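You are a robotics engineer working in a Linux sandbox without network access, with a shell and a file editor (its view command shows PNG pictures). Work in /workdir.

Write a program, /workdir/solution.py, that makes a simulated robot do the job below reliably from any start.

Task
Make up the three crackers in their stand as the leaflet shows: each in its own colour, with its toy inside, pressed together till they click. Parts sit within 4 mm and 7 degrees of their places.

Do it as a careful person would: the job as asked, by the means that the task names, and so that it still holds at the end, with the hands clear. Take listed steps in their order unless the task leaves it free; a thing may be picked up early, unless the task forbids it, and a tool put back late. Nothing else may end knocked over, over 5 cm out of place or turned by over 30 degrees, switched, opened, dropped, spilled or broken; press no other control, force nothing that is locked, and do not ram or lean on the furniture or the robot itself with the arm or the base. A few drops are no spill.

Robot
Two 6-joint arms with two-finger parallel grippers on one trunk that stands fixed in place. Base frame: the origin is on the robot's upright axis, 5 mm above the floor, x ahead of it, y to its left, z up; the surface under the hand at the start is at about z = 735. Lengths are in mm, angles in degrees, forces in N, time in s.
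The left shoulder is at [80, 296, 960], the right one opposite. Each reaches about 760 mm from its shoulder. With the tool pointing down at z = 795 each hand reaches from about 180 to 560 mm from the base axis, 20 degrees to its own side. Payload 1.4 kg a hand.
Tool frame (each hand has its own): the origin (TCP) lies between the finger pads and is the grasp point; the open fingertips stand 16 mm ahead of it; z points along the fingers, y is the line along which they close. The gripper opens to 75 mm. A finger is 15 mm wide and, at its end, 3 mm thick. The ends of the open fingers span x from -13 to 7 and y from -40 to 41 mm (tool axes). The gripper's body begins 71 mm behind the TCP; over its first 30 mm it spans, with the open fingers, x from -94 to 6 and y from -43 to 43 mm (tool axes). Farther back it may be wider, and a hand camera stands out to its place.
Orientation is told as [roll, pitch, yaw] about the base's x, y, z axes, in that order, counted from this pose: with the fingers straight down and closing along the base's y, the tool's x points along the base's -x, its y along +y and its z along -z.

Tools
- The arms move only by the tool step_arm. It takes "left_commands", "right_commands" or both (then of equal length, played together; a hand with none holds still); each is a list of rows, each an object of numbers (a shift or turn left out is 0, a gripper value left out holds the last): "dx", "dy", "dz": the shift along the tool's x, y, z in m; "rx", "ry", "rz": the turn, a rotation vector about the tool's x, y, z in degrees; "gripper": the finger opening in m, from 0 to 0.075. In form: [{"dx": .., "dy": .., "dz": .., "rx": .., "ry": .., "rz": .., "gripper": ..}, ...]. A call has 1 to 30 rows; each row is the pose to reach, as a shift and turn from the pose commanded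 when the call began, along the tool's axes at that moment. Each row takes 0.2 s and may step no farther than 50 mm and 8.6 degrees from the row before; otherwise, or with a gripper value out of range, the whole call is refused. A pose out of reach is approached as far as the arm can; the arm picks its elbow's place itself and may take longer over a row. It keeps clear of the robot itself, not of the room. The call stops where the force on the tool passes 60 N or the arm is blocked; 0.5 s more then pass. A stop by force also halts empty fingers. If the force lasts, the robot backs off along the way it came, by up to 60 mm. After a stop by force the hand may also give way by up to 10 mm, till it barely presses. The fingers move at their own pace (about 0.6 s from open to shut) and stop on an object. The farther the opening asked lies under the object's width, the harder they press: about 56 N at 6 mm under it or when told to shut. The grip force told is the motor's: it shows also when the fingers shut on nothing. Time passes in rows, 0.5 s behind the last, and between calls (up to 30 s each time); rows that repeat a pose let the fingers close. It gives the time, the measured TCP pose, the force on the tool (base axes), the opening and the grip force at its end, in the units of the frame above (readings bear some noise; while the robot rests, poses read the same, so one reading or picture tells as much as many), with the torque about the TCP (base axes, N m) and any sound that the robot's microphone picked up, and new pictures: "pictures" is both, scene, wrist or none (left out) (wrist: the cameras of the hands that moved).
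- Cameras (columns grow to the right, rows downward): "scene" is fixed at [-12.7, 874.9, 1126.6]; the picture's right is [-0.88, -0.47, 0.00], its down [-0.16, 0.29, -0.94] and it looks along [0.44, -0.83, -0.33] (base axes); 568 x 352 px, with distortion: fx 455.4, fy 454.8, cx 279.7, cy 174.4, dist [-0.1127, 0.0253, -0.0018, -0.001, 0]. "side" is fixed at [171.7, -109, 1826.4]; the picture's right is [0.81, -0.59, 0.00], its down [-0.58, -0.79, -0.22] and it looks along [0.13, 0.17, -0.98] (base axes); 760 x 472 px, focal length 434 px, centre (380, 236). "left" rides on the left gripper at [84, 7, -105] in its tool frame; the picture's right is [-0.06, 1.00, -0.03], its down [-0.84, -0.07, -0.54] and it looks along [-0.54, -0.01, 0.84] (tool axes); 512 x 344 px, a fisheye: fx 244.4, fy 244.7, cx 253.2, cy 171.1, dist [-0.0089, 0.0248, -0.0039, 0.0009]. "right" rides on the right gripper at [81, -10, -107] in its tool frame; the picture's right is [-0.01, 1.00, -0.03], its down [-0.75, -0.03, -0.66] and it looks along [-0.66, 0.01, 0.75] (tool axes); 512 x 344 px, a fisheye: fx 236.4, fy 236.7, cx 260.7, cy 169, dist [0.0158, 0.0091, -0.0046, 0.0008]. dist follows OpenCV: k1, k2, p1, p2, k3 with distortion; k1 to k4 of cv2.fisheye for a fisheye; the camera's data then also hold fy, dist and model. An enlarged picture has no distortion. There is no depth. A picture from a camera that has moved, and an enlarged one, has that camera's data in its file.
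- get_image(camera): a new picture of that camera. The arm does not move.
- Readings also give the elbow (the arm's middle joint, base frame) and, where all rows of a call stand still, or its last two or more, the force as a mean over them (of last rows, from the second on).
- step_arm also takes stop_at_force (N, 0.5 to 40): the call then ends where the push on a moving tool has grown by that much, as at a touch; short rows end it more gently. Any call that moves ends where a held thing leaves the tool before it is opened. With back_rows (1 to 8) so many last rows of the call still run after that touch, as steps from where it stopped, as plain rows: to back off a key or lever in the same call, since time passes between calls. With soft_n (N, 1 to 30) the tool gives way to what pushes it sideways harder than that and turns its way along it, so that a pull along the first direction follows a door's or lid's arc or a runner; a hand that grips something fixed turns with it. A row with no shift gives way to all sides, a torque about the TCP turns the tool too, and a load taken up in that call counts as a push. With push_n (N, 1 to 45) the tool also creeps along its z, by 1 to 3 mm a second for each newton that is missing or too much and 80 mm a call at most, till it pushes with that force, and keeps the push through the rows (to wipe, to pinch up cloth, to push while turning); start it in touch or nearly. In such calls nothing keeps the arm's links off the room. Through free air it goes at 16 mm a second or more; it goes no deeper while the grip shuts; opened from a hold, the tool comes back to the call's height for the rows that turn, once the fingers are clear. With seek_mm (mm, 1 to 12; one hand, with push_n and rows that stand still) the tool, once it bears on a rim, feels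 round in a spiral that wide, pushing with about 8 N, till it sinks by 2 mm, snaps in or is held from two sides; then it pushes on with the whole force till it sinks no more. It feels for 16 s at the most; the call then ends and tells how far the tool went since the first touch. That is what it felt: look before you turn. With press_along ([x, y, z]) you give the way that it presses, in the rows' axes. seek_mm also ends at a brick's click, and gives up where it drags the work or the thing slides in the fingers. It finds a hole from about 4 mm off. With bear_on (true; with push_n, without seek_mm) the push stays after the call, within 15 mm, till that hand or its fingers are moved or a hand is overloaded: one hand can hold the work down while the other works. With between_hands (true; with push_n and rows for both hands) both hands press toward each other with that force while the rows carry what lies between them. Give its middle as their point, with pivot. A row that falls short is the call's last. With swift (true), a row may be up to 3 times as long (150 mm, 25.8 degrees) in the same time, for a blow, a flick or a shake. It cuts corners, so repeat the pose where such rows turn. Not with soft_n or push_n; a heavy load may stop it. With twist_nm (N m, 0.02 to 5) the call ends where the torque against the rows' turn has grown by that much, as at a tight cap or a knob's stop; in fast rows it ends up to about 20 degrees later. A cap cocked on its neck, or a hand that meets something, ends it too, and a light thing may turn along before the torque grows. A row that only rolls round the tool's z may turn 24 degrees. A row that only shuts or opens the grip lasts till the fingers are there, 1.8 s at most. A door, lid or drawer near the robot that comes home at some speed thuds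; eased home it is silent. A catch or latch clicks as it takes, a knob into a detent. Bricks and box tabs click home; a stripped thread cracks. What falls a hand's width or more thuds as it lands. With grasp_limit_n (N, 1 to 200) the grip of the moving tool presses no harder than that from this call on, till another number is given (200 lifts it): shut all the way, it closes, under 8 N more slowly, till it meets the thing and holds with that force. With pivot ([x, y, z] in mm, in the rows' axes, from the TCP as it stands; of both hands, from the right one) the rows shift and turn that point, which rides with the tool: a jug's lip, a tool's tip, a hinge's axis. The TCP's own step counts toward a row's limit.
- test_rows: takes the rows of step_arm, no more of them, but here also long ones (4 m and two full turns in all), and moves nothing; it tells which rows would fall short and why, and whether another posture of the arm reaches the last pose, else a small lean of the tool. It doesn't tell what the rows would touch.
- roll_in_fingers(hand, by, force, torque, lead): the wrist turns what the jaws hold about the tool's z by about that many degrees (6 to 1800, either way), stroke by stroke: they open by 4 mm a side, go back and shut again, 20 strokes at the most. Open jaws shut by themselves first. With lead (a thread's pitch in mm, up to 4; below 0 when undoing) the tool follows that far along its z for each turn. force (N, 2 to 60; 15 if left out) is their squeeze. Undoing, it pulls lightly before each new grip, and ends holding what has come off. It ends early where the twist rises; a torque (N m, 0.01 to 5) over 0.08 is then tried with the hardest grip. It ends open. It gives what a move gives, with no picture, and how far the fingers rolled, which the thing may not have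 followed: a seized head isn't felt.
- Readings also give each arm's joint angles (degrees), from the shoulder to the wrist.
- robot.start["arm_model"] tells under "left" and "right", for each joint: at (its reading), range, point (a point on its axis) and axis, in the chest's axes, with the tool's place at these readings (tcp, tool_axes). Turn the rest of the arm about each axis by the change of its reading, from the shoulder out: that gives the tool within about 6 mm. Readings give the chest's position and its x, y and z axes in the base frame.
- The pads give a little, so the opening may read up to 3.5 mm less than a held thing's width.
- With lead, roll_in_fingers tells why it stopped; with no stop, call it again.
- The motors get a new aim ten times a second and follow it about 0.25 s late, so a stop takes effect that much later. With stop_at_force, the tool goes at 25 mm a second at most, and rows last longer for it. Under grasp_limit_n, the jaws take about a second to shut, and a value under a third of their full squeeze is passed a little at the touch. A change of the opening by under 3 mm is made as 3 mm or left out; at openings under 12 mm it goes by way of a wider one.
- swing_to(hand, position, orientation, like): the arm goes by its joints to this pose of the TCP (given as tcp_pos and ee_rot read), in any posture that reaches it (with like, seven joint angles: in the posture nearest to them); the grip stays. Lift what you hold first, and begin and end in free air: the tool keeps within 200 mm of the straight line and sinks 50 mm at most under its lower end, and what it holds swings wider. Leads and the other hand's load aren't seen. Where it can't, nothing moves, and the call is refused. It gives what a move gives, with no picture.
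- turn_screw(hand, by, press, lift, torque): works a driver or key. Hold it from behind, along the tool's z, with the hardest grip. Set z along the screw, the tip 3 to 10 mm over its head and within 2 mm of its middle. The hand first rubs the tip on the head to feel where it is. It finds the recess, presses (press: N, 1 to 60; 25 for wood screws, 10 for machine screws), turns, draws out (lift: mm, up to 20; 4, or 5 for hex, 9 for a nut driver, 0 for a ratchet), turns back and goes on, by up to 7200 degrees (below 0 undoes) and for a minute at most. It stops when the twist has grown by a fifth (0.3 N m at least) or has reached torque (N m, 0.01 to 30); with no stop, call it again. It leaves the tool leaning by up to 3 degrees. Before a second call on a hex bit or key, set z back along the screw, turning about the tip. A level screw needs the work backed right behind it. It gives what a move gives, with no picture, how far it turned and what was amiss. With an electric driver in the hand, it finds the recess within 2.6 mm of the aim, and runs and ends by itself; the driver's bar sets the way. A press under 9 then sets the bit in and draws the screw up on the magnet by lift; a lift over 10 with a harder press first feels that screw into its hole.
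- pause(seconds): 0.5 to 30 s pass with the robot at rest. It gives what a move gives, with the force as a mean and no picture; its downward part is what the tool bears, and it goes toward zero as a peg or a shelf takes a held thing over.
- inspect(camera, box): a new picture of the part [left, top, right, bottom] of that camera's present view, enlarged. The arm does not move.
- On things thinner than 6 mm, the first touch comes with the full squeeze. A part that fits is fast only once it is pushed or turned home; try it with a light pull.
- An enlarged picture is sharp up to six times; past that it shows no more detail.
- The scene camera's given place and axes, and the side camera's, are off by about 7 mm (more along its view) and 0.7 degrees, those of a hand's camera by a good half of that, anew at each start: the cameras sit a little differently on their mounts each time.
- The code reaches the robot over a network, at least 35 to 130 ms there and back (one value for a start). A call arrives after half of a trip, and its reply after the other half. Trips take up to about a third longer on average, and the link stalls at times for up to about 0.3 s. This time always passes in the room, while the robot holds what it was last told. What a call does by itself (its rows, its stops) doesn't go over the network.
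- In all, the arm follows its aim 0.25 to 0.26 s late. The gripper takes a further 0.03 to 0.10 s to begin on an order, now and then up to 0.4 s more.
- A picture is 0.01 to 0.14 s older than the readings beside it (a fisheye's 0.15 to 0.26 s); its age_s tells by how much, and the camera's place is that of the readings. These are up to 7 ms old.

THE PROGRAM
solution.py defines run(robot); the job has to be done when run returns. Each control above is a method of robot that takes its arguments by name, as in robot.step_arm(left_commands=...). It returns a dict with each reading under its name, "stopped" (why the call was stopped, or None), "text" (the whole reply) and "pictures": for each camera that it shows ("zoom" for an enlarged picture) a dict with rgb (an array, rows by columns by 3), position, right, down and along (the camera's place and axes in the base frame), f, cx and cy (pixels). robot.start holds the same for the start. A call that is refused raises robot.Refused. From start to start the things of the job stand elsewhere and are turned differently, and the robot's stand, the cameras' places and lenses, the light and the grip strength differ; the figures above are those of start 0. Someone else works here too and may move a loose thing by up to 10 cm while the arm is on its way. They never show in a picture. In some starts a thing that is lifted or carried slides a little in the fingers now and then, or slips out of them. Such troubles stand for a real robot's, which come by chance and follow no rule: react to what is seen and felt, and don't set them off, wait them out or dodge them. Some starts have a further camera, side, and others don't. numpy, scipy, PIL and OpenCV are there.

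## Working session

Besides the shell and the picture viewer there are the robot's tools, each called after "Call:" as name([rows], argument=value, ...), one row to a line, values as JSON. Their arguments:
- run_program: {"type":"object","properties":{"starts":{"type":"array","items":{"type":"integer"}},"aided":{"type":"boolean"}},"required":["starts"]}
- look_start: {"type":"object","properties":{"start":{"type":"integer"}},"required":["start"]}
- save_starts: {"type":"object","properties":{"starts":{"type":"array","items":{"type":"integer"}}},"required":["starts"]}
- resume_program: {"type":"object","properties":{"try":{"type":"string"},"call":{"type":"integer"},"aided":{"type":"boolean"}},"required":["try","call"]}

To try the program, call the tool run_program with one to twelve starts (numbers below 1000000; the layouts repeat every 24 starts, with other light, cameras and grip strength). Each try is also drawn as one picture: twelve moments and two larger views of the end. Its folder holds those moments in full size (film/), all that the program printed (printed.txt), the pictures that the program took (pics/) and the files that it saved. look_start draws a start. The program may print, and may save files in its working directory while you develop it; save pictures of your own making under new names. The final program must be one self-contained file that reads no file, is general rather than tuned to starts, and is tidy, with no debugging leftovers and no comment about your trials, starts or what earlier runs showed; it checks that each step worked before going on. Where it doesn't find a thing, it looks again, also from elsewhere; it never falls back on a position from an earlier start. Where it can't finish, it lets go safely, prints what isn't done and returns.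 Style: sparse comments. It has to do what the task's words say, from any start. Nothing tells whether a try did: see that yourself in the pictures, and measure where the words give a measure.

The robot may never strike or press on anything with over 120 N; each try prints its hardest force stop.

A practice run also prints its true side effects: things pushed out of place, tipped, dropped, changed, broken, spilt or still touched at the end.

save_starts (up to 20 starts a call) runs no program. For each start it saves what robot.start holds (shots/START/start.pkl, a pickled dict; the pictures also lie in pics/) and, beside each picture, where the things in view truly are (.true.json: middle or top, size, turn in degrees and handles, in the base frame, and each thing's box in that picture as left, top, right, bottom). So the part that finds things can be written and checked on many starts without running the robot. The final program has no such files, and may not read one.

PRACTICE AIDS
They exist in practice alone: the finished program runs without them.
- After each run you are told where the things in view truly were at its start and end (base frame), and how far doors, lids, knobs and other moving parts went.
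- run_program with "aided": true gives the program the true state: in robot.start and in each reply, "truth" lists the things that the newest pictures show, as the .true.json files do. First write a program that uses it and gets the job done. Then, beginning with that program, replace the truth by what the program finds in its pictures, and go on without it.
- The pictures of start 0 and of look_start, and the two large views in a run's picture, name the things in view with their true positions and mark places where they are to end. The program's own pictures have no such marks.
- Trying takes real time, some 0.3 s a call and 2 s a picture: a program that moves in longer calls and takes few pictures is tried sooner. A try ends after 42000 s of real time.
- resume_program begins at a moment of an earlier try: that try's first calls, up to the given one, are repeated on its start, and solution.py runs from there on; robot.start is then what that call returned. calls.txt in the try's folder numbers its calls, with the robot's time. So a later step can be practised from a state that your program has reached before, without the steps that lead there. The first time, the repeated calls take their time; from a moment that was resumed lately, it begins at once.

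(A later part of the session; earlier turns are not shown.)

Call:
run_program(starts=[3,2,7,10], aided=true)

```text
start 3: the program ran to its end; ended at 1098 s after 737 calls; force stops 0; side effects: none; picture: runs/012_start3/film.png
truly, at the start (base frame, mm): cracker stand middle [364.0, -49.0, 753.0], turned -168.0 degrees; red cracker foot middle [389.0, 323.0, 778.0], turned -178.0 degrees; wooden die middle [212.0, -346.0, 754.0], turned -130.0 degrees; green cracker foot middle [240.0, 255.0, 778.0], turned -180.0 degrees; little brass bell middle [442.0, -214.0, 758.0], turned -4.0 degrees; blue cracker foot middle [482.0, 87.0, 778.0], turned -60.0 degrees; toy toadstool middle [345.0, -341.0, 757.0], turned -106.0 degrees; red cracker tube middle [278.0, 76.0, 766.0], turned 132.0 degrees; red cracker crown middle [352.0, -211.0, 767.0], turned 46.0 degrees; green cracker tube middle [509.0, 290.0, 766.0], turned 19.0 degrees; green cracker crown middle [437.0, -396.0, 763.0], turned -16.0 degrees; blue cracker tube middle [379.0, 213.0, 766.0], turned 153.0 degrees; blue cracker crown middle [443.0, -296.0, 767.0], turned 64.0 degrees; cracker board middle [349.0, -7.0, 738.0], turned -95.0 degrees; cracker leaflet middle [676.0, 1.0, 867.0], turned -95.0 degrees
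truly, at the end (base frame, mm): cracker stand middle [364.0, -50.0, 753.0], turned -168.0 degrees; red cracker foot middle [459.0, -36.0, 787.0], turned 86.0 degrees; wooden die middle [460.0, -36.0, 834.0], turned -167.0 degrees; green cracker foot middle [366.0, -56.0, 787.0], turned -177.0 degrees; little brass bell middle [366.0, -57.0, 837.0], turned -102.0 degrees; blue cracker foot middle [274.0, -76.0, 787.0], turned -100.0 degrees; toy toadstool middle [274.0, -76.0, 837.0], turned -147.0 degrees; red cracker tube middle [459.0, -36.0, 857.0], turned -7.0 degrees; red cracker crown middle [459.0, -36.0, 928.0], turned 154.0 degrees; green cracker tube middle [366.0, -56.0, 857.0], turned -7.0 degrees; green cracker crown middle [366.0, -56.0, 928.0], turned -107.0 degrees; blue cracker tube middle [274.0, -76.0, 857.0], turned -18.0 degrees; blue cracker crown middle [274.0, -76.0, 928.0], turned -107.0 degrees; beeswax candle middle [352.0, -591.0, 749.0], turned -111.0 degrees; brass candle cup middle [413.0, -549.0, 760.0], turned -57.0 degrees; brass candle cup middle [432.0, -607.0, 759.0], turned -121.0 degrees
All three crackers are made up.

start 2: the program ran to its end; ended at 1568 s after 996 calls; force stops 0; side effects: cracker green tube broken; cracker green tube is still touched; picture: runs/012_start2/film.png
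truly, at the start (base frame, mm): cracker stand middle [409.0, -60.0, 761.0], turned 172.0 degrees; red cracker foot middle [392.0, 178.0, 783.0], turned 166.0 degrees; wooden die middle [370.0, -149.0, 761.0], turned -8.0 degrees; green cracker foot middle [468.0, 366.0, 783.0], turned 113.0 degrees; little brass bell middle [469.0, -344.0, 765.0], turned 102.0 degrees; blue cracker foot middle [508.0, 122.0, 783.0], turned -118.0 degrees; toy toadstool middle [329.0, -209.0, 764.0], turned 36.0 degrees; red cracker tube middle [273.0, 242.0, 772.0], turned 94.0 degrees; red cracker crown middle [352.0, -375.0, 769.0], turned -85.0 degrees; green cracker tube middle [335.0, 20.0, 772.0], turned 72.0 degrees; green cracker crown middle [435.0, -210.0, 773.0], turned 6.0 degrees; blue cracker tube middle [255.0, 159.0, 772.0], turned -6.0 degrees; blue cracker crown middle [513.0, -268.0, 773.0], turned -2.0 degrees; cracker board middle [395.0, 4.0, 747.0], turned -85.0 degrees; brass candle cup middle [462.0, -476.0, 761.0], turned -37.0 degrees
truly, at the end (base frame, mm): cracker stand middle [409.0, -62.0, 761.0], turned 172.0 degrees; red cracker foot middle [493.0, -79.0, 791.0], turned -170.0 degrees; wooden die middle [494.0, -78.0, 833.0], turned 162.0 degrees; green cracker foot middle [408.0, -67.0, 791.0], turned 17.0 degrees; little brass bell middle [407.0, -65.0, 836.0], turned 58.0 degrees; blue cracker foot middle [324.0, -55.0, 791.0], turned -156.0 degrees; toy toadstool middle [321.0, -51.0, 836.0], turned -112.0 degrees; red cracker tube middle [493.0, -80.0, 856.0], turned 101.0 degrees; red cracker crown middle [355.0, -376.0, 769.0], turned -57.0 degrees; green cracker tube middle [403.0, -61.0, 865.0], turned -142.0 degrees; green cracker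 crown middle [434.0, -213.0, 773.0], turned -7.0 degrees; blue cracker tube middle [323.0, -55.0, 855.0], turned 53.0 degrees; blue cracker crown middle [513.0, -268.0, 773.0], turned -2.0 degrees; cracker board middle [395.0, 4.0, 747.0], turned -85.0 degrees; cracker leaflet middle [711.0, 15.0, 875.0], turned -84.0 degrees; brass candle cup middle [462.0, -476.0, 761.0], turned -37.0 degrees
Looking again: there is no place to set the bell down.
Looking again: the left arm was stopped: stopped in row 2 (left hand): the arm was blocked; the commanded pose is now the measured one.
Looking again: the green tube is not where it was.
Looking again: the right arm was stopped: stopped in row 2 (right hand): the arm was blocked; the commanded pose is now the measured one.
                                      ^^^^^^^^^^^^^^^^^^^^^^^
KeyboardInterrupt

start 7: the program ran to its end; ended at 1009 s after 652 calls; force stops 0; side effects: none; picture: runs/012_start7/film.png
truly, at the start (base frame, mm): cracker stand middle [452.0, 134.0, 756.0], turned -103.0 degrees; red cracker foot middle [437.0, -184.0, 778.0], turned -163.0 degrees; wooden die middle [383.0, -66.0, 757.0], turned 58.0 degrees; green cracker foot middle [286.0, 291.0, 778.0], turned -5.0 degrees; little brass bell middle [461.0, -95.0, 760.0], turned 169.0 degrees; blue cracker foot middle [281.0, 120.0, 778.0], turned -167.0 degrees; toy toadstool middle [370.0, -132.0, 760.0], turned 96.0 degrees; red cracker tube middle [245.0, 427.0, 768.0], turned -34.0 degrees; red cracker crown middle [476.0, 360.0, 768.0], turned -53.0 degrees; green cracker tube middle [318.0, 149.0, 768.0], turned -166.0 degrees; green cracker crown middle [408.0, 506.0, 768.0], turned -127.0 degrees; blue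 cracker tube middle [484.0, -25.0, 768.0], turned 137.0 degrees; blue cracker crown middle [550.0, -140.0, 768.0], turned 4.0 degrees; cracker board middle [401.0, 152.0, 742.0], turned -83.0 degrees; brass candle cup middle [607.0, -374.0, 762.0], turned -82.0 degrees; brass candle cup middle [639.0, -471.0, 762.0], turned -113.0 degrees
truly, at the end (base frame, mm): cracker stand middle [453.0, 134.0, 756.0], turned -103.0 degrees; red cracker foot middle [477.0, 215.0, 786.0], turned -85.0 degrees; wooden die middle [477.0, 215.0, 827.0], turned -103.0 degrees; green cracker foot middle [458.0, 133.0, 786.0], turned -116.0 degrees; little brass bell middle [446.0, 178.0, 776.0], turned -141.0 degrees; blue cracker foot middle [440.0, 51.0, 786.0], turned 131.0 degrees; toy toadstool middle [440.0, 50.0, 830.0], turned 154.0 degrees; red cracker tube middle [244.0, 427.0, 768.0], turned -34.0 degrees; red cracker crown middle [476.0, 360.0, 768.0], turned -53.0 degrees; green cracker tube middle [429.0, 193.0, 786.0], turned 41.0 degrees; green cracker crown middle [408.0, 506.0, 768.0], turned -127.0 degrees; blue cracker tube middle [484.0, -25.0, 768.0], turned 137.0 degrees; blue cracker crown middle [550.0, -140.0, 768.0], turned 4.0 degrees
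Looking again: the green tube and the green foot do not show together.
Looking again: neither hand can take the bell.
Looking again: neither hand can take the bell.
Looking again: neither hand can take the bell.
                                      ^^^^^^^^^^^^^^^^^^^^^^^
KeyboardInterrupt

start 10: the program ran to its end; ended at 1739 s after 1168 calls; force stops 0; side effects: none; picture: runs/012_start10/film.png
truly, at the start (base frame, mm): cracker stand middle [399.0, -66.0, 763.0], turned -88.0 degrees; red cracker foot middle [356.0, 187.0, 788.0], turned -9.0 degrees; wooden die middle [408.0, -379.0, 764.0], turned 175.0 degrees; green cracker foot middle [307.0, 267.0, 788.0], turned -132.0 degrees; little brass bell middle [351.0, -231.0, 767.0], turned 179.0 degrees; blue cracker foot middle [246.0, -125.0, 788.0], turned -135.0 degrees; toy toadstool middle [409.0, -282.0, 767.0], turned 97.0 degrees; red cracker tube middle [261.0, 85.0, 776.0], turned 157.0 degrees; red cracker crown middle [244.0, -262.0, 776.0], turned 75.0 degrees; green cracker tube middle [538.0, 232.0, 776.0], turned -176.0 degrees; green cracker crown middle [301.0, -376.0, 776.0], turned -67.0 degrees; blue cracker tube middle [457.0, 242.0, 776.0], turned 167.0 degrees; blue cracker crown middle [310.0, -303.0, 776.0], turned -109.0 degrees; cracker board middle [364.0, -44.0, 748.0], turned -102.0 degrees; cracker leaflet middle [696.0, -90.0, 876.0], turned -107.0 degrees
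truly, at the end (base frame, mm): cracker stand middle [400.0, -66.0, 763.0], turned -88.0 degrees; red cracker foot middle [402.0, 29.0, 796.0], turned -30.0 degrees; wooden die middle [406.0, 30.0, 843.0], turned -81.0 degrees; green cracker foot middle [562.0, -89.0, 768.0], turned -12.0 degrees; little brass bell middle [542.0, -174.0, 756.0], turned -20.0 degrees; blue cracker foot middle [440.0, -205.0, 794.0], turned -95.0 degrees; toy toadstool middle [567.0, -341.0, 757.0], turned 19.0 degrees; red cracker tube middle [402.0, 29.0, 867.0], turned 105.0 degrees; red cracker crown middle [243.0, -263.0, 776.0], turned 76.0 degrees; green cracker tube middle [548.0, -158.0, 768.0], turned -12.0 degrees; green cracker crown middle [533.0, -228.0, 768.0], turned -12.0 degrees; blue cracker tube middle [473.0, -265.0, 777.0], turned 11.0 degrees; blue cracker crown middle [706.0, -404.0, 768.0], turned 43.0 degrees; brass candle cup middle [395.0, -558.0, 768.0], turned -102.0 degrees; brass candle cup middle [377.0, -643.0, 768.0], turned -102.0 degrees; brass candle cup middle [464.0, -572.0, 768.0], turned -101.0 degrees
Looking again: the right arm was stopped: stopped in row 2 (right hand): the arm was blocked; the commanded pose is now the measured one.
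Looking again: the blue crown and the blue tube do not show together.
Looking again: the green foot is not where it was.
Looking again: a foot is nowhere to be seen.
                                      ^^^^^^^^^^^^^^^^^^^^^^^
KeyboardInterrupt
```

```bash
cd /workdir; grep -v "fit#" runs/012_start3/log.txt | sed -n '/GRASP.*tube/,$p' | cut -c1-170 | grep -v "lower" | head -120
```

```text
[354 542s] == GRASP blue tube left cost 6.9 final True lean 20 open 67
[364 572s]   grasped True gap 46.7 of 48.6 [ 0.9  0.3 -0.1]
[374 592s]   sight [ 4.7 57.8  1.8] [-1.7  2.8 57.8] TRUE [-2.   5.  56.1] tilt 1 base [273.0, -77.0, 787.0] 0 lean 68 watch [234.  17.  49.]
[382 600s]   sight [ 1.4 16.6  0.7] [-1.   0.4 16.6] TRUE [-1.   2.  15.1] tilt 0 base [273.0, -77.0, 787.0] 0 lean 70 watch [234.  17.  50.]
[406 626s]   press 3 [ 0.4 -0.2  0.3] tilt 0.3 F [-0.6  1.1  5.7] gap 46.7 22.2
[407 627s]   press 6 [ 0.1 -0.5  0.5] tilt 0.3 F [-1.1  0.3  8.3] gap 46.7 22.5
[408 628s]   press 9 [ 0.4 -0.5  0.8] tilt 0.4 F [-1.9  0.3 10.7] gap 46.7 22.3
[409 629s]   press 12 [-0.2 -0.3  0.2] tilt 0.6 F [-2.   0.7 13.3] gap 46.7 22.1
[410 630s]   press 15 [ 0.4 -0.4  0.4] tilt 0.4 F [-0.3  0.  15. ] gap 46.5 29.3
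[411 631s] SOUND heard: snap
[411 631s]   press 18 [-0.5  0.4 -0.6] tilt 0.3 F [-1.1 -1.2 19. ] gap 46.2 32.6
[412 632s]   press 11 [ 0.5 -0.1 -0.5] tilt 0.4 F [-1.  -0.6 10.2] gap 46.2 32.7
[413 633s]   press 5 [ 0.7 -0.1 -0.8] tilt 0.5 F [-1.2 -0.4  7.1] gap 46.0 32.6
[414 634s]   press 0 [ 0.4  0.2 -1.3] tilt 0.4 F [-1.   1.3  2.9] gap 46.0 32.2
[419 639s]   final [ 0.4 -0.3  0.8]
[419 639s]   CHECK blue tube True clicked True TRUE [ 0.   0.  -0.9] tilt 0 base [273.0, -77.0, 787.0] 0
[421 650s] STEP state9
[421 650s] == GRASP red tube left cost 5.8 final True lean 40 open 67
[433 675s]   grasped True gap 46.7 of 48.6 [ 1.  -0.4 -0.4]
[443 693s]   sight [ 9.6 53.9  1.7] [-1.6  8.1 53.9] TRUE [-2.   9.  53.1] tilt 1 base [457.0, -36.0, 787.0] 0 lean 49 watch [370.  27.  99.]
[449 698s]   sight [ 0.6 16.9  0.3] [-0.4 -0.1 16.9] TRUE [ 0.   0.  16.1] tilt 0 base [457.0, -36.0, 787.0] 0 lean 51 watch [370.  27. 100.]
[478 729s]   press 3 [ 0.3 -0.1  0.3] tilt 0.1 F [0.9 0.7 6.4] gap 46.7 21.9
[479 730s]   press 6 [ 0.5 -0.3  0.7] tilt 0.3 F [-1.1  1.2  8.9] gap 46.7 21.9
[480 731s]   press 9 [ 1.  -0.8  1.1] tilt 0.4 F [ 0.2  0.1 11.6] gap 46.7 21.6
[481 732s]   press 12 [ 1.1 -0.9  1.6] tilt 0.5 F [ 0.5  0.5 13.6] gap 46.5 28.7
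[482 733s]   press 15 [ 0.5 -0.8  1.5] tilt 0.4 F [-0.1 -0.5 15.5] gap 46.5 27.6
[483 734s]   press 18 [ 0.2 -1.   1.4] tilt 0.3 F [-2.2  0.4 18.4] gap 46.4 34.8
[484 735s] SOUND heard: snap
[484 735s]   press 21 [-0.6 -0.8 -0.1] tilt 0.4 F [-2.4  0.6 22.5] gap 46.4 34.3
[485 736s]   press 13 [ 0.9 -0.9  0.3] tilt 0.1 F [ 1.6 -1.2 15.3] gap 46.4 34.4
[486 737s]   press 6 [ 0.3 -0.6 -0.2] tilt 0.1 F [ 1.2 -0.9  8.5] gap 46.4 34.7
[487 738s]   press 0 [ 0.1  0.  -1. ] tilt 0.2 F [-1.9 -0.2  1.4] gap 46.4 34.8
[492 743s]   final [0.2 0.1 0.1]
[492 743s]   CHECK red tube True clicked True TRUE [ 0.   0.  -0.9] tilt 0 base [458.0, -37.0, 787.0] 0
[494 752s] STEP state10
[494 752s] == GRASP green tube left cost 7.9 final True lean 11 open 67
[504 771s]   grasped True gap 46.5 of 48.6 [ 1.3  0.  -0.2]
[514 792s]   sight [ 4.6 56.1  0.8] [-1.7  3.6 56.1] TRUE [-1.   5.  54.1] tilt 0 base [366.0, -57.0, 787.0] 0 lean 80 watch [282.  17.  42.]
[521 798s]   sight [ 0.7 15.7  0.3] [-0.1  0.5 15.7] TRUE [ 0.   1.  15.1] tilt 1 base [366.0, -57.0, 787.0] 0 lean 81 watch [282.  17.  43.]
[538 816s]   press 3 [ 0.1 -0.4  0.1] tilt 0.4 F [-0.8  1.5  6.4] gap 46.5 21.5
[539 818s]   press 6 [-0.6 -0.3  0.2] tilt 0.3 F [-1.3  1.5  8. ] gap 46.5 21.7
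[540 819s]   press 9 [-0.4 -0.4  0.4] tilt 0.4 F [ 0.2  0.4 10.3] gap 46.5 21.2
[541 820s]   press 12 [-0.5 -0.1 -0.1] tilt 0.4 F [-1.7  0.6 14.1] gap 46.4 28.1
[542 821s]   press 15 [-1.1  0.1 -0.1] tilt 0.5 F [ 0.  -0.6 15.4] gap 46.4 27.6
[543 822s] SOUND heard: snap
[543 822s]   press 18 [-1.3  0.3 -0.6] tilt 0.4 F [-2.  -1.1 19.8] gap 45.4 30.5
[544 823s]   press 11 [-0.1  0.1 -0.2] tilt 0.4 F [ 0.   0.4 12. ] gap 45.4 30.6
[545 824s]   press 5 [-0.5  0.1 -0.8] tilt 0.4 F [-1.5  1.1  7.8] gap 45.4 31.3
[546 825s]   press 0 [-0.3  0.2 -1.3] tilt 0.3 F [-0.6  1.5  3. ] gap 45.4 30.7
[551 830s]   final [1.2 0.9 0.8]
[551 830s]   CHECK green tube True clicked True TRUE [ 0.   0.  -0.9] tilt 0 base [366.0, -57.0, 787.0] 0
[553 841s] STEP state11
[553 841s] == GRASP red crown right cost 6.8 final True lean 20 open 67
[562 859s]   grasped True gap 47.1 of 48.6 [ 0.9 -0.1 -0.3]
[572 877s]   sight [ 6.4 31.4  2.5] [-3.3 -3.7 31.4] TRUE [-3.  -3.  31.1] tilt 2 base [458.0, -37.0, 857.0] 0 lean 68 watch [222.  16. 112.]
[584 888s]   sight [ 0.6 16.1  0.2] [ 0.4  0.2 16.1] TRUE [ 0.   1.  16.1] tilt 1 base [458.0, -37.0, 857.0] 0 lean 70 watch [221.  16. 114.]
[601 907s]   press 3 [ 0.1  0.2 -0.1] tilt 0.1 F [-0.1 -0.3  5.4] gap 47.1 27.9
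[602 908s] SOUND heard: snap
[602 908s]   press 6 [-0.2 -0.2 -0.3] tilt 0.2 F [ 0.5 -1.7  8.2] gap 47.1 27.6
[603 909s]   press 4 [-0.4 -0.2 -0.8] tilt 0.3 F [ 0.  -1.   5.5] gap 47.1 28.0
[604 910s]   press 2 [-0.4 -0.2 -0.7] tilt 0.2 F [0.2 1.  5.2] gap 47.1 27.8
[605 911s]   press 0 [-0.4 -0.2 -1.2] tilt 0.3 F [ 0.2 -0.6  2.5] gap 47.1 28.0
[610 916s]   final [0.3 0.2 0.8]
[610 916s]   CHECK red crown True clicked True TRUE [0.  0.  0.1] tilt 0 base [459.0, -37.0, 857.0] 0
[612 926s] STEP state12
[612 926s] == GRASP blue crown right cost 9.1 final True lean 10 open 67
[625 948s]   grasped True gap 47.1 of 48.6 [ 1.8 -0.2 -0.3]
[635 966s]   sight [ 2.9 42.4  0.9] [ 0.  -2.6 42.4] TRUE [ 1.  -3.  42.1] tilt 1 base [273.0, -77.0, 857.0] 0 lean 79 watch [259.  12.  75.]
[640 970s]   sight [ 1.2 16.7  0.3] [-0.5 -0.8 16.7] TRUE [ 0.  -1.  16.1] tilt 1 base [273.0, -77.0, 857.0] 0 lean 79 watch [259.  12.  75.]
[667 999s]   press 3 [-0.4 -0.2  0.2] tilt 0.2 F [-0.3 -0.3  3.6] gap 47.1 27.6
[668 1000s]   press 6 [-0.5 -0.   0.4] tilt 0.2 F [-0.9 -1.3  7.8] gap 47.1 27.4
[669 1001s] SOUND heard: snap
[669 1001s]   press 9 [-0.4  0.1  0. ] tilt 0.2 F [ 1.1 -0.6  7.8] gap 47.1 27.7
[670 1002s]   press 5 [-0.7  0.  -0.3] tilt 0.3 F [-0.3 -0.8  3.7] gap 47.1 27.4
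[671 1003s]   press 3 [-0.2 -0.1 -0.8] tilt 0.4 F [-2.  -0.3  5.6] gap 47.1 27.9
[672 1004s]   press 0 [-0.5 -0.1 -0.8] tilt 0.4 F [-0.9 -0.8  1.5] gap 47.1 27.5
[677 1009s]   final [ 0.1 -0.2  0.4]
[677 1009s]   CHECK blue crown True clicked True TRUE [0.  0.  0.1] tilt 0 base [274.0, -77.0, 857.0] 0
[679 1019s] STEP state13
[679 1019s] == GRASP green crown right cost 10.9 final True lean 19 open 67
[686 1031s]   grasped True gap 46.9 of 48.6 [ 1.  -1.   1.2]
[696 1050s]   sight [ 3.2 37.9  1.8] [-1.7 -1.1 37.9] TRUE [-1.  -2.  37.1] tilt 2 base [366.0, -57.0, 857.0] 0 lean 79 watch [295.  15.  56.]
[701 1053s]   sight [ 0.5 15.9  0.7] [ 0.6 -0.3 15.9] TRUE [ 1.  -1.  15.1] tilt 1 base [366.0, -57.0, 857.0] 0 lean 79 watch [296.  15.  55.]
[720 1074s]   press 3 [ 0.5 -0.2 -0. ] tilt 0.1 F [-1.2 -0.6  6.6] gap 46.9 26.9
[721 1075s]   press 6 [ 0.  -0.1  0.4] tilt 0.2 F [-0.7 -0.3  9.8] gap 46.9 26.9
[722 1076s]   press 9 [0.4 0.3 0.2] tilt 0.4 F [ 0.1 -0.6 12.8] gap 47.1 27.5
[723 1077s]   press 12 [ 2.  -0.2 -1.4] tilt 1.6 F [-1.8  0.5 13.2] gap 47.1 27.8
[724 1078s]   press 15 [ 1.4 -0.3 -2.2] tilt 1.4 F [-0.7  0.3 15.1] gap 47.1 27.0
[725 1079s]   press 18 [-0.8 -0.6 -4.5] tilt 0.7 F [-0.7 -0.5 18.5] gap 46.9 35.0
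[726 1080s]   press 21 [-1.4 -1.  -8.7] tilt 1.0 F [-0.3  0.4 19.2] gap 46.9 35.4
[727 1081s] SOUND heard: snap
[727 1081s]   press 24 [ -1.5  -1.  -10.3] tilt 1.7 F [ 1.6 -0.1 22.9] gap 46.9 35.5
[728 1082s]   press 14 [ 0.7 -0.1 -6.3] tilt 1.0 F [ 0.  -0.3 15.7] gap 46.9 34.8
[729 1083s]   press 7 [ 0.1 -0.2 -6.9] tilt 0.6 F [ 0.5 -0.5  9.2] gap 46.9 34.9
[730 1084s]   press 0 [ 0.2 -0.2 -7.5] tilt 0.7 F [-1.8  0.1  1.9] gap 46.9 34.7
[735 1089s]   final [0.2 0.1 0.7]
[735 1089s]   CHECK green crown True clicked True TRUE [0.  0.  0.1] tilt 0 base [366.0, -56.0, 857.0] 0
[737 1098s] PRINT All three crackers are made up. 
[737 1098s] END real 1356 cpu 154
```

View /workdir/runs/012_start3/film.png

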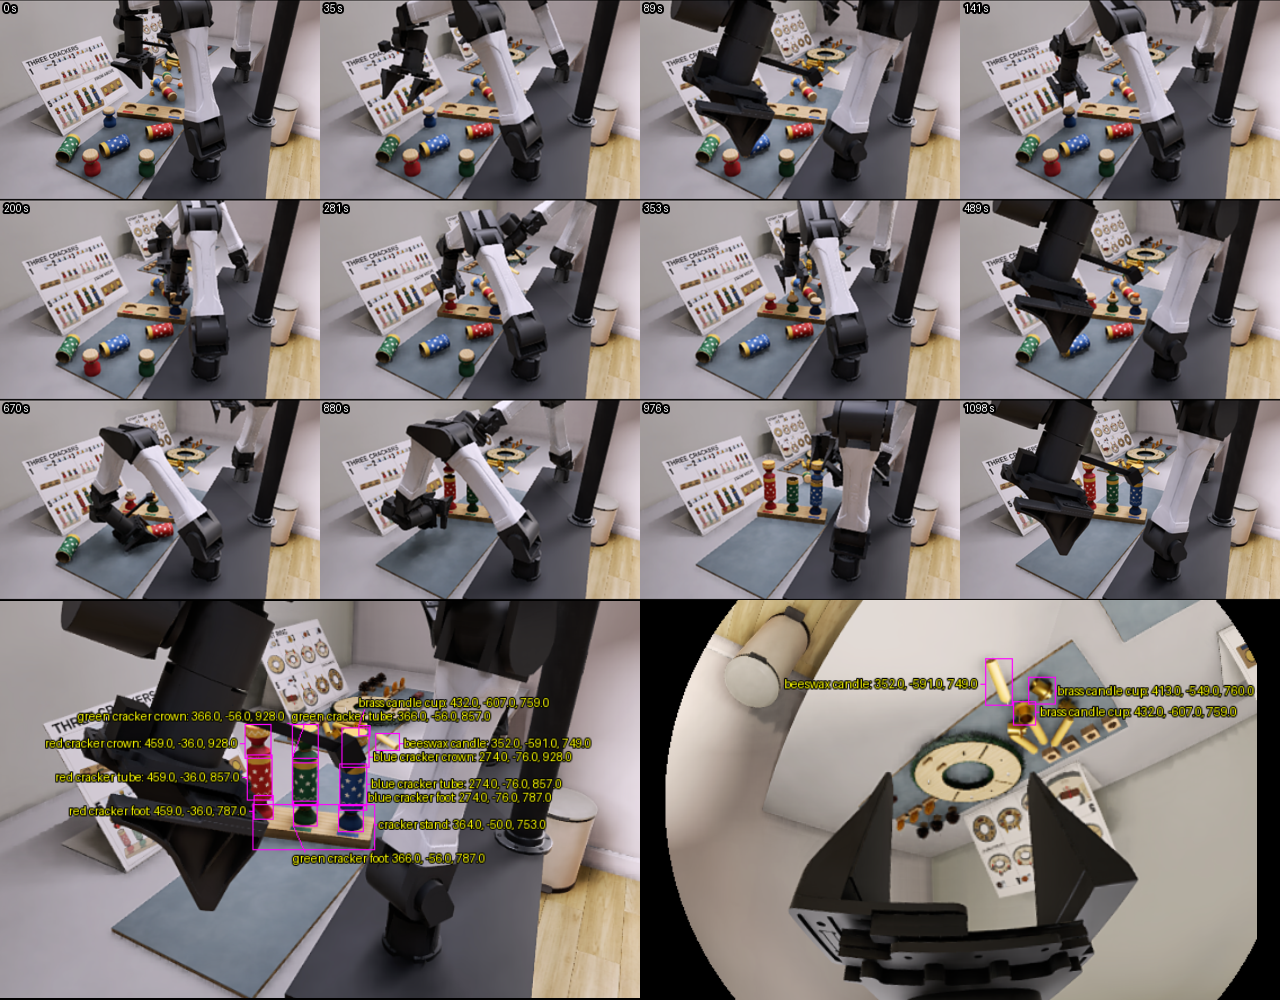

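```bash
cd /workdir && grep -v "fit#" runs/012_start2/log.txt | sed -n '/GRASP.*bell/,$p' | cut -c1-200 | sed 's/base \[[^]]*\]//' | awk '/lower/ && !t {next} /GRASP green tube/{t=1} {print}' | cut -c1-160| head -190
```

```text
[284 427s] == GRASP bell right cost 5.6 final True lean 2 open 42
[290 439s]   grasped True gap 22.1 of 24.0 [-0.  -0.1  0.4]
[293 441s]   SET DOWN None state7
[293 441s] PRINT Looking again: there is no place to set the bell down. set_down < place < step < work
[296 445s]   SET DOWN None state8
[342 507s] SEARCH state9
[349 529s] THINGS stand [409. -57. 764.] t1 m0.27 | red tube [270. 243. 774.] t89 m0.69 | red crown [ 357. -373.  772.] t102 m0.48 | green tube [334.  21. 773.]
[349 529s] STEP state10
[349 529s] == GRASP bell right cost 5.9 final True lean 1 open 42
[355 542s]   grasped True gap 22.1 of 24.0 [-0.8 -0.   0.4]
[364 555s]   sight [ 0.6 40.8  2.4] [-0.8  0.8 40.8] TRUE [ 0.   0.  40.4] tilt 1  0 lean 1 watch [266.  10. 137.]
[370 560s]   sight [0.4 7.6 0.9] [-0.3 -0.2  7.6] TRUE [ 0.  -1.   6.4] tilt 2  0 lean 3 watch [265.  10. 137.]
[387 577s]   final [0.5 0.4 0.2]
[387 577s]   CHECK bell True clicked False TRUE [ 1.   0.  -0.6] tilt 0  0
[389 586s] STEP state11
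[389 586s] == GRASP die right cost 18.5 final False lean 3 open 31
[398 600s]   grasped True gap 20.1 of 20.2 [ 0.6  0.2 -0.1]
[401 602s]   SET DOWN [ 300.  -220.   763.9] state12
[413 626s] STEP state13
[413 626s] == GRASP die right cost 10.0 final True lean 10 open 38
[420 636s]   grasped True gap 19.8 of 20.2 [ 1.2  0.5 -0.4]
[429 651s]   sight [ 4.9 38.8  0.9] [-4.  -3.1 38.8] TRUE [-4.  -3.  38.9] tilt 0  0 lean 9 watch [319.  15.  90.]
[435 656s]   sight [0.7 6.8 0.7] [-0.5  0.2  6.7] TRUE [0.  0.  5.9] tilt 2  0 lean 8 watch [319.  15.  92.]
[454 674s]   final [ 1.4 -0.   0.6]
[454 674s]   CHECK die True clicked False TRUE [ 2.   0.  -0.1] tilt 0  0
[456 685s] STEP state14
[456 685s] == GRASP red tube left cost 6.9 final True lean 29 open 62
[462 724s]   grasped True gap 41.9 of 43.6 [-0.3  0.2  0.5]
[471 741s]   sight [ 5.6 55.7  1.1] [-2.9  3.9 55.6] TRUE [-3.   4.  54.3] tilt 1  0 lean 60 watch [311.  15.  91.]
[482 750s]   sight [ 0.7 15.4  0.2] [ 0.3 -0.4 15.4] TRUE [ 1.  -1.  14.3] tilt 0  0 lean 61 watch [310.  15.  90.]
[504 772s]   press 3 [-0.1 -0.1 -0.5] tilt 0.1 F [-1.8  2.   5.4] gap 41.9 20.2
[505 773s]   press 6 [ 0.5 -0.5 -0.3] tilt 0.3 F [-0.9  0.7  7.8] gap 41.9 20.2
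[506 774s]   press 9 [ 0.9 -1.1 -0.3] tilt 0.3 F [-2.3  2.6 11.1] gap 41.9 20.5
[507 775s]   press 12 [ 0.9 -0.9 -0.4] tilt 0.3 F [ 0.3  0.5 15.5] gap 41.9 27.7
[508 776s]   press 15 [ 0.9 -1.  -0.5] tilt 0.4 F [-0.2  0.  17.9] gap 41.9 27.9
[509 777s] SOUND heard: snap
[509 777s]   press 18 [ 0.6 -0.8 -1.3] tilt 0.4 F [-1.9  0.5 20.5] gap 40.3 30.9
[510 778s]   press 11 [ 0.   0.4 -1.4] tilt 0.3 F [-2.2  1.2 12.8] gap 40.3 30.8
[511 779s]   press 5 [ 0.   0.9 -1. ] tilt 0.4 F [ 0.  -1.3  8. ] gap 40.3 31.1
[512 780s]   press 0 [-0.4  1.3 -1. ] tilt 0.4 F [-0.7  0.2  3.1] gap 40.3 31.3
[513 781s] SOUND heard: pop
[514 783s] SOUND heard: snap
[517 784s]   final [0.2 1.  0.9]
[517 784s]   CHECK red tube True clicked True TRUE [ 0.  -1.   0.3] tilt 1  0
[519 796s] STEP state15
[519 796s] == GRASP blue tube right cost 7.1 final True lean 40 open 62
[528 841s] SOUND heard: pop
[528 841s]   grasped True gap 41.2 of 43.6 [ 0.3  0.2 -0.1]
[537 857s]   sight [ 4.8 59.3  1.2] [-0.6  3.9 59.2] TRUE [-1.   5.  58.3] tilt 1  0 lean 50 watch [346.  15. 135.]
[545 864s]   sight [ 0.3 16.6  0.2] [-0.1  0.4 16.6] TRUE [ 0.   1.  16.3] tilt 0  0 lean 51 watch [348.  16. 134.]
[566 886s]   press 3 [ 0.1 -0.6  0.5] tilt 0.4 F [-0.9  0.   6.2] gap 41.2 21.5
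[567 887s]   press 6 [ 0.2 -0.8  0.7] tilt 0.5 F [0.3 0.6 7.7] gap 41.2 21.5
[568 888s]   press 9 [ 0.  -0.8  1.2] tilt 0.6 F [-0.2 -0.2 10.5] gap 41.2 21.3
[569 888s]   press 12 [ 0.3 -0.9  1.6] tilt 0.8 F [-0.9 -0.7 13.5] gap 40.9 26.8
[570 890s]   press 15 [ 0.4 -1.5  1.8] tilt 1.0 F [-1.   0.5 16.8] gap 40.9 26.5
[571 890s] SOUND heard: snap
[571 890s]   press 18 [ 0.7 -0.8  2.4] tilt 1.0 F [-1.2 -1.3 21.1] gap 39.3 30.9
[572 891s]   press 11 [ 0.6 -0.1  1.3] tilt 0.7 F [-0.6  0.5 11.2] gap 39.3 30.0
[573 892s]   press 5 [0.4 0.4 0.6] tilt 0.4 F [-0.5  0.3  6. ] gap 39.3 30.5
[574 894s]   press 0 [ 0.1  0.6 -0. ] tilt 0.4 F [ 0.3  1.5 -0.1] gap 39.3 30.2
[575 895s] SOUND heard: pop
[576 897s] SOUND heard: snap
[579 898s]   final [0.2 0.4 0.4]
[579 898s]   CHECK blue tube True clicked True TRUE [0.  0.  0.3] tilt 0  0
[582 910s] STEP state16
[582 910s] == GRASP green tube left cost 19.7 final True lean 26 open 51
[593 950s]   grasped True gap 41.9 of 43.6 [0.3 0.1 1.1]
[602 964s]   sight [ 3.7 57.1  1.4] [ 1.1  3.7 57.1] TRUE [ 2.   4.  56.3] tilt 1  0 lean 69 watch [308.  24. 117.]
[605 968s]   lower 50.0 [ 0.6 49.9  0.1] F [-1.8  1.5  0.1]
[611 974s]   lower 16.5 [ 0.5 16.5  0.4] F [ 1.8 -0.8  0. ]
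[614 975s]   sight [ 3.  16.5  0.4] [-2.1 -2.3 16.5] TRUE [-2.  -2.  16.3] tilt 0  0 lean 69 watch [310.  24. 117.]
[620 982s]   lower 12.0 [ 0.4 12.   0.2] F [-0.1  0.4  1.5]
[623 984s]   lower 10.3 [1.2 9.6 0.1] F [ 3.6 -1.1 -1. ]
[624 985s]   lower 8.1 [0.1 9.2 0.1] F [-3.   0.5  1.3]
[625 986s]   lower 5.9 [0.2 6.1 0. ] F [-1.2  0.7  1.1]
[628 989s]   lower 3.6 [0.7 1.9 0.1] F [-1.4  0.5  0.9]
[629 990s]   lower 1.4 [0.5 0.9 0.3] F [-2.6  0.4  0.6]
[632 993s]   lower -0.8 [1.2 0.8 0.3] F [-0.4  0.1  1. ]
[633 994s]   press 3 [-0.4  0.  -0.3] tilt 0.2 F [0.6 0.4 4.5] gap 41.9 22.5
[634 995s]   press 6 [-0.7 -0.1 -0.3] tilt 0.2 F [-0.8  0.9  7. ] gap 41.9 22.9
[635 996s]   press 9 [-0.5 -0.3  0.1] tilt 0.4 F [-1.  -0.5 11.2] gap 41.9 22.2
[636 997s]   press 12 [-1.1 -0.  -0.4] tilt 0.3 F [-1.1 -0.8 12.3] gap 41.9 22.3
[637 998s]   press 15 [-1.5  0.  -0.4] tilt 0.4 F [-0.5  1.2 13.8] gap 41.6 27.8
[638 999s]   press 18 [-3.   0.7 -1.7] tilt 0.6 F [ 0.6 -0.3 17.6] gap 41.2 31.4
[639 1000s]   press 21 [-3.1  0.6 -1.5] tilt 0.6 F [ 0.2 -1.  19.7] gap 41.2 31.3
[640 1001s]   press 24 [-3.  -0.2 -2.9] tilt 0.8 F [-1.6 -1.  22.6] gap 39.3 35.3
[641 1002s]   press 27 [-3.7 -1.4 -5.5] tilt 1.2 F [-2.7 -0.4 24.5] gap 38.9 44.5
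[642 1003s]   press 30 [-3.3 -2.  -4.9] tilt 1.1 F [-2.  -1.9 26.8] gap 38.9 43.8
[643 1004s] SOUND heard: crack
[643 1004s]   press 33 [-3.1 -2.4 -4.5] tilt 1.1 F [-1.1 -1.1 29.7] gap 38.6 56.4
[644 1005s] STOPPED stopped in row 2 (left hand): the arm was blocked; the commanded pose is now the measured one
[645 1006s] PRINT Looking again: the left arm was stopped: stopped in row 2 (left hand): the arm was blocked; the commanded pose is now the measured one. send <
[649 1012s]   SET DOWN None state17
[655 1024s]   lower 30.0 [ 0.9 29.7  0.1] F [-0.7  0.5  1.1]
[656 1025s]   lower 5.0 [1.  5.2 0.3] F [ 0.3 -0.2  0.5]
[657 1026s]   lower 1.5 [0.8 1.5 0.1] F [0.  0.5 0.8]
[658 1027s]   lower -0.7 [ 0.8 -1.5  0.1] F [-0.4  0.6  0.3]
[723 1127s] SEARCH state18
[730 1147s] THINGS stand [409. -59. 764.] t0 m0.33 | red crown [ 357. -373.  772.] t102 m0.49 | green crown [ 436. -206.  776.] t91 m0.34 | blue crown [ 515. -2
[730 1147s] STEP state19
[730 1147s] == GRASP green foot left cost 5.4 final True lean 39 open 62
[739 1162s]   grasped True gap 42.2 of 43.6 [-1.1  0.1  0.6]
[749 1182s]   sight [ 5.3 42.6  1.4] [-3.4  3.1 42.6] TRUE [-3.2  2.8 42.9] tilt 2  0 lean 50 watch [294.  21.  15.]
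[752 1186s]   lower 35.0 [ 0.1 34.1  0.2] F [ 1.7 -1.4  0.1]
[753 1187s]   lower 18.6 [ 1.  18.9  0.3] F [-0.3  0.1  1.2]
[756 1187s]   sight [ 1.5 20.   0.5] [ 0.7 -1.  20. ] TRUE [ 0.8 -1.2 19.9] tilt 0  0 lean 51 watch [295.  21.  17.]
[757 1189s]   lower 14.1 [ 0.4 14.6  0.1] F [-0.2  0.3 -0.2]
[760 1192s]   lower 12.4 [ 2.2 10.8  0.4] F [ 0.   0.  -0.6]
[763 1195s]   lower 10.2 [0.3 9.9 0. ] F [ 1.8 -0.6 -1. ]
[764 1196s]   lower 8.0 [0.4 8.5 0.3] F [-0.8  0.6 -0.6]
[765 1197s]   lower 5.8 [0.4 5.  0.2] F [-0.7  1.6  1. ]
[766 1198s]   lower 3.6 [0.3 3.4 0.2] F [-1.6  0.8  1.4]
[767 1199s]   lower 1.4 [0.4 1.5 0. ] F [ 0.6 -0.4  0.6]
[768 1200s]   lower -0.8 [ 0.3 -0.2  0.1] F [-0.9  1.9  0.3]
[773 1204s]   final [ 0.6 -0.1  0.1]
[773 1204s]   CHECK green foot True clicked False TRUE [-0.2  0.8 -0.1] tilt 0  0
[775 1215s] STEP state20
[775 1215s] == GRASP bell right cost 5.4 final True lean 1 open 35
[784 1228s]   grasped True gap 20.8 of 24.0 [-1.1  0.   0.3]
[793 1240s]   sight [ 3.  35.4  1.6] [ 0.1 -2.6 35.4] TRUE [ 0.  -3.  35.4] tilt 1  0 lean 1 watch [294.  25. 152.]
[798 1246s]   lower 30.0 [ 1.5 29.7  0.1] F [ 2.3  1.  -0.3]
[800 1248s]   lower 7.0 [0.5 6.1 0.2] F [-0.4  1.   1.1]
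[802 1248s]   sight [0.9 6.3 0.8] [-0.7 -0.3  6.3] TRUE [-1.  -1.   5.4] tilt 2  0 lean 3 watch [294.  26. 152.]
[804 1250s]   lower 2.5 [0.4 2.6 0.1] F [ 1.5  1.5 -0.1]
[807 1253s]   lower 0.8 [0.8 1.1 0.1] F [ 2.2  1.1 -1.4]
[810 1256s]   lower -0.8 [0.9 0.5 0.1] F [ 0.5 -0.1  2.4]
[815 1260s]   final [1.3 0.3 0.3]
[815 1260s]   CHECK bell True clicked False TRUE [ 0.   1.  -0.6] tilt 0  0
[817 1268s] STEP state21
[817 1268s] == GRASP green tube right cost 8.0 final True lean 39 open 62
[820 1279s]   grasped False gap 63.4 of 43.6 [-0.1 -0.1  0.9]
[821 1285s] STEP state22
[821 1285s] == GRASP green tube right cost 7.8 final True lean 49 open 62
[824 1294s]   grasped False gap 63.4 of 43.6 [-0.8 -1.7  1. ]
[825 1301s] STEP state23
[825 1301s] == GRASP green tube right cost 8.2 final True lean 39 open 62
[828 1311s]   grasped False gap 63.0 of 43.6 [-1.3 -1.6  0.6]
[829 1317s] STEP state24
[829 1317s] == GRASP green tube right cost 8.2 final True lean 49 open 62
[832 1327s]   grasped False gap 63.4 of 43.6 [0.4 0.  1.3]
[833 1333s] STEP state25
[833 1333s] == GRASP green tube left cost 8.4 final True lean 19 open 62
[836 1343s] PRINT Looking again: the green tube is not where it was. grasp < step < work
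[893 1430s] SEARCH state26
[894 1439s] THINGS stand [408. -59. 764.] t0 m0.25 | red crown [ 358. -373.  772.] t102 m0.49 | green crown [ 435. -209.  776.] t91 m0.31 | blue crown [ 514. -2
[894 1439s] STEP state27
[894 1439s] == GRASP green tube right cost 8.0 final True lean 38 open 62
[897 1451s]   grasped False gap 63.0 of 43.6 [-0.  -0.5  0.6]
[898 1457s] STEP state28
[898 1457s] == GRASP green tube right cost 7.8 final True lean 49 open 62
[908 1478s]   grasped True gap 35.6 of 43.6 [ 0.1  0.4 -0.4]
[918 1496s]   sight [ 3.5 49.8  2.3] [ 1.3 -1.5 49.8] TRUE [ 1.   0.  61.3] tilt 2  0 lean 38 watch [260.  15.  82.]
[920 1498s]   lower 50.0 [ 0.5 49.6  0.2] F [ 2.   0.  -0.1]
[921 1500s]   lower 16.5 [ 0.8 15.6  0.2] F [0.8 0.2 0.8]
[924 1500s]   sight [ 1.4 27.3  0.6] [ 1.4 -1.2 27.3] TRUE [ 1.   0.  27.3] tilt 1  0 lean 41 watch [262.  16.  54.]
[932 1509s]   lower 12.0 [ 0.2 11.1  0. ] F [-0.8  0.6 -0.6]
[933 1510s]   lower 10.3 [ 0.3 10.6  0.1] F [ 2.1  0.9 -0.1]
[936 1513s]   lower 8.1 [ 0.3 10.1  0. ] F [ 0.2 -1.1  1.4]
[939 1516s]   lower 5.9 [ 2.4 10.   0.9] F [-1.3 -0.7  3. ]
[945 1522s]   lower 16.5 [ 1.3 17.   0.2] F [ 1.7 -0.1 -0.8]
[948 1522s]   sight [ 2.4 15.6  0.9] [ 1.9  0.  15.6] TRUE [ 1.   1.  16.3] tilt 1  0 lean 40 watch [260.  15.  62.]
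[953 1528s]   lower 12.0 [ 0.4 12.6  0.1] F [ 0.2 -0.3 -1.1]
[956 1531s]   lower 10.3 [ 1.1 10.1  0.3] F [ 0.2  0.3 -1.1]
[959 1534s]   lower 8.1 [0.8 8.6 0.3] F [-1.  -0.6  1.3]
[962 1536s]   lower 5.9 [1.5 8.3 0.5] F [ 0.3 -1.8  4.6]
[965 1539s]   lower 3.6 [2.  8.1 0.7] F [-2.7 -2.6  5.2]
[968 1542s]   lower 16.5 [ 0.2 17.3  0.3] F [ 2.8  0.7 -1.4]
[971 1543s]   sight [ 0.7 17.8  0.9] [ 0.4 -0.6 17.8] TRUE [ 0.   0.  18.3] tilt 1  0 lean 40 watch [260.  16.  63.]
[973 1546s]   lower 12.0 [ 0.3 11.4  0.1] F [2.6 0.5 0.4]
[976 1549s]   lower 10.3 [ 1.1 10.3  0.3] F [ 0.6 -1.2 -0.8]
[979 1552s]   lower 8.1 [0.8 7.9 0.2] F [-3.6  0.2  0.4]
[982 1554s]   lower 5.9 [2.  7.7 0.4] F [ 1.2 -0.1  1.1]
[985 1557s]   lower 3.6 [2.9 7.2 0.8] F [-0.2 -0.5  4.4]
[986 1558s]   press 3 [0.1 0.2 0.3] tilt 0.1 F [-0.4 -1.   8.3] gap 35.6 20.8
[987 1559s]   press 6 [0.3 0.2 0.8] tilt 0.3 F [-1.5  0.1 12.5] gap 35.6 21.3
[988 1560s]   press 9 [0.3 0.3 1.4] tilt 0.4 F [ 0.8 -0.3 15.2] gap 35.6 20.5
[989 1561s]   press 12 [0.6 0.2 1.7] tilt 0.6 F [-0.9 -0.3 18.5] gap 35.6 27.1
[990 1562s]   press 15 [0.7 0.5 2.2] tilt 0.6 F [ 0.2 -0.2 20.3] gap 35.6 27.7
[991 1563s]   press 18 [0.3 0.8 2.4] tilt 0.8 F [ 0.4 -0.8 23.5] gap 35.3 34.0
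[992 1564s]   press 21 [-0.9  0.6  1.8] tilt 0.9 F [-1.5  0.5 25. ] gap 35.3 34.1
[993 1565s]   press 24 [-1.2  0.5 -0.6] tilt 1.1 F [-0.2  1.1 26.8] gap 35.3 33.1
[994 1566s]   press 27 [-1.2  0.5 -1.3] tilt 1.0 F [-0.3  0.5 29.5] gap 35.3 44.9
[995 1567s] STOPPED stopped in row 2 (right hand): the arm was blocked; the commanded pose is now the measured one
[996 1568s] PRINT Looking again: the right arm was stopped: stopped in row 2 (right hand): the arm was blocked; the commanded pose is now the measured one. send
[996 1568s] Traceback (most recent call last):
  File "solution.py", line 1847, in work
    self.step()
    ~~~~~~~~~^^
  File "solution.py", line 1920, in g
    r=f(s,*a,**k)
```

```bash
cd /workdir && ls runs/012_start2 | grep -v "^p[0-9]\|^state"; sed -n '505,531p' runs/012_start2/calls.txt | cut -c1-260; grep -h SOUND runs/01[12]*/log.txt | awk '{print $NF}' | sort | uniq -c; grep -n "SOUND\|CHECK" runs/012_start10/log.txt | cut -c1-130
```

```text
calls.txt
film
film.png
fits.pkl
log.txt
pics
printed.txt
solution.py
505 773.2 s step_arm
506 774.1 s step_arm
507 775.1 s step_arm
508 776.1 s step_arm
509 777.0 s step_arm
510 778.0 s step_arm
511 779.0 s step_arm
512 779.9 s step_arm
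513 781.3 s step_arm
514 783.3 s step_arm
515 784.0 s step_arm
516 784.1 s inspect
517 784.1 s inspect
518 790.5 s step_arm
519 796.1 s step_arm
520 832.1 s step_arm
521 832.9 s step_arm
522 832.9 s inspect
523 834.2 s step_arm
524 836.0 s step_arm
525 836.9 s step_arm
526 837.9 s step_arm
527 838.9 s step_arm
528 841.2 s step_arm
529 843.2 s step_arm
530 844.0 s step_arm
531 844.0 s inspect
      1 crack
      4 pop
     17 snap
      2 thud
48:[117 186s]   CHECK red foot True clicked False TRUE [ 0.8 -0.  -0.4] tilt 0 base [399.0, -66.0, 763.0] 0
82:[160 251s]   CHECK blue foot True clicked False TRUE [ 0.2 -0.4 -0.4] tilt 0 base [399.0, -66.0, 763.0] 0
116:[212 318s]   CHECK green foot True clicked False TRUE [-0.5 -0.2 -0.4] tilt 0 base [399.0, -66.0, 763.0] 0
144:[256 381s]   CHECK toadstool True clicked False TRUE [1.  0.  0.6] tilt 0 base [409.0, -161.0, 796.0] 0
172:[290 428s]   CHECK bell True clicked False TRUE [0.  1.  0.3] tilt 0 base [405.0, -66.0, 796.0] 0
200:[334 484s]   CHECK die True clicked False TRUE [1.  0.  0.2] tilt 0 base [403.0, 29.0, 796.0] 0
241:[395 578s]   CHECK red tube False clicked False TRUE [2.  7.  4.2] tilt 10 base [403.0, 30.0, 796.0] 0
257:[424 617s]   CHECK red tube False clicked False TRUE [0.  0.  2.2] tilt 0 base [402.0, 29.0, 796.0] 0
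267:[441 646s] SOUND heard: snap
277:[449 652s]   CHECK red tube True clicked True TRUE [0.  0.  0.2] tilt 0 base [402.0, 29.0, 796.0] 0
334:[546 770s]   CHECK blue tube False clicked False TRUE [-1.   1.   1.2] tilt 3 base [409.0, -160.0, 796.0] 0
347:[575 814s] SOUND heard: snap
352:[579 819s] SOUND heard: pop
358:[583 820s]   CHECK blue tube True clicked True TRUE [-1.   1.   1.2] tilt 2 base [410.0, -161.0, 796.0] 0
392:[643 901s] SOUND heard: snap
402:[651 908s]   CHECK green tube True clicked True TRUE [0.  0.  0.2] tilt 0 base [407.0, -66.0, 796.0] 0
435:[698 980s] SOUND heard: snap
445:[706 987s]   CHECK green crown True clicked True TRUE [0.  0.  0.2] tilt 0 base [407.0, -66.0, 867.0] 0
534:[914 1286s] SOUND heard: snap
547:[1024 1463s] SOUND heard: thud
```

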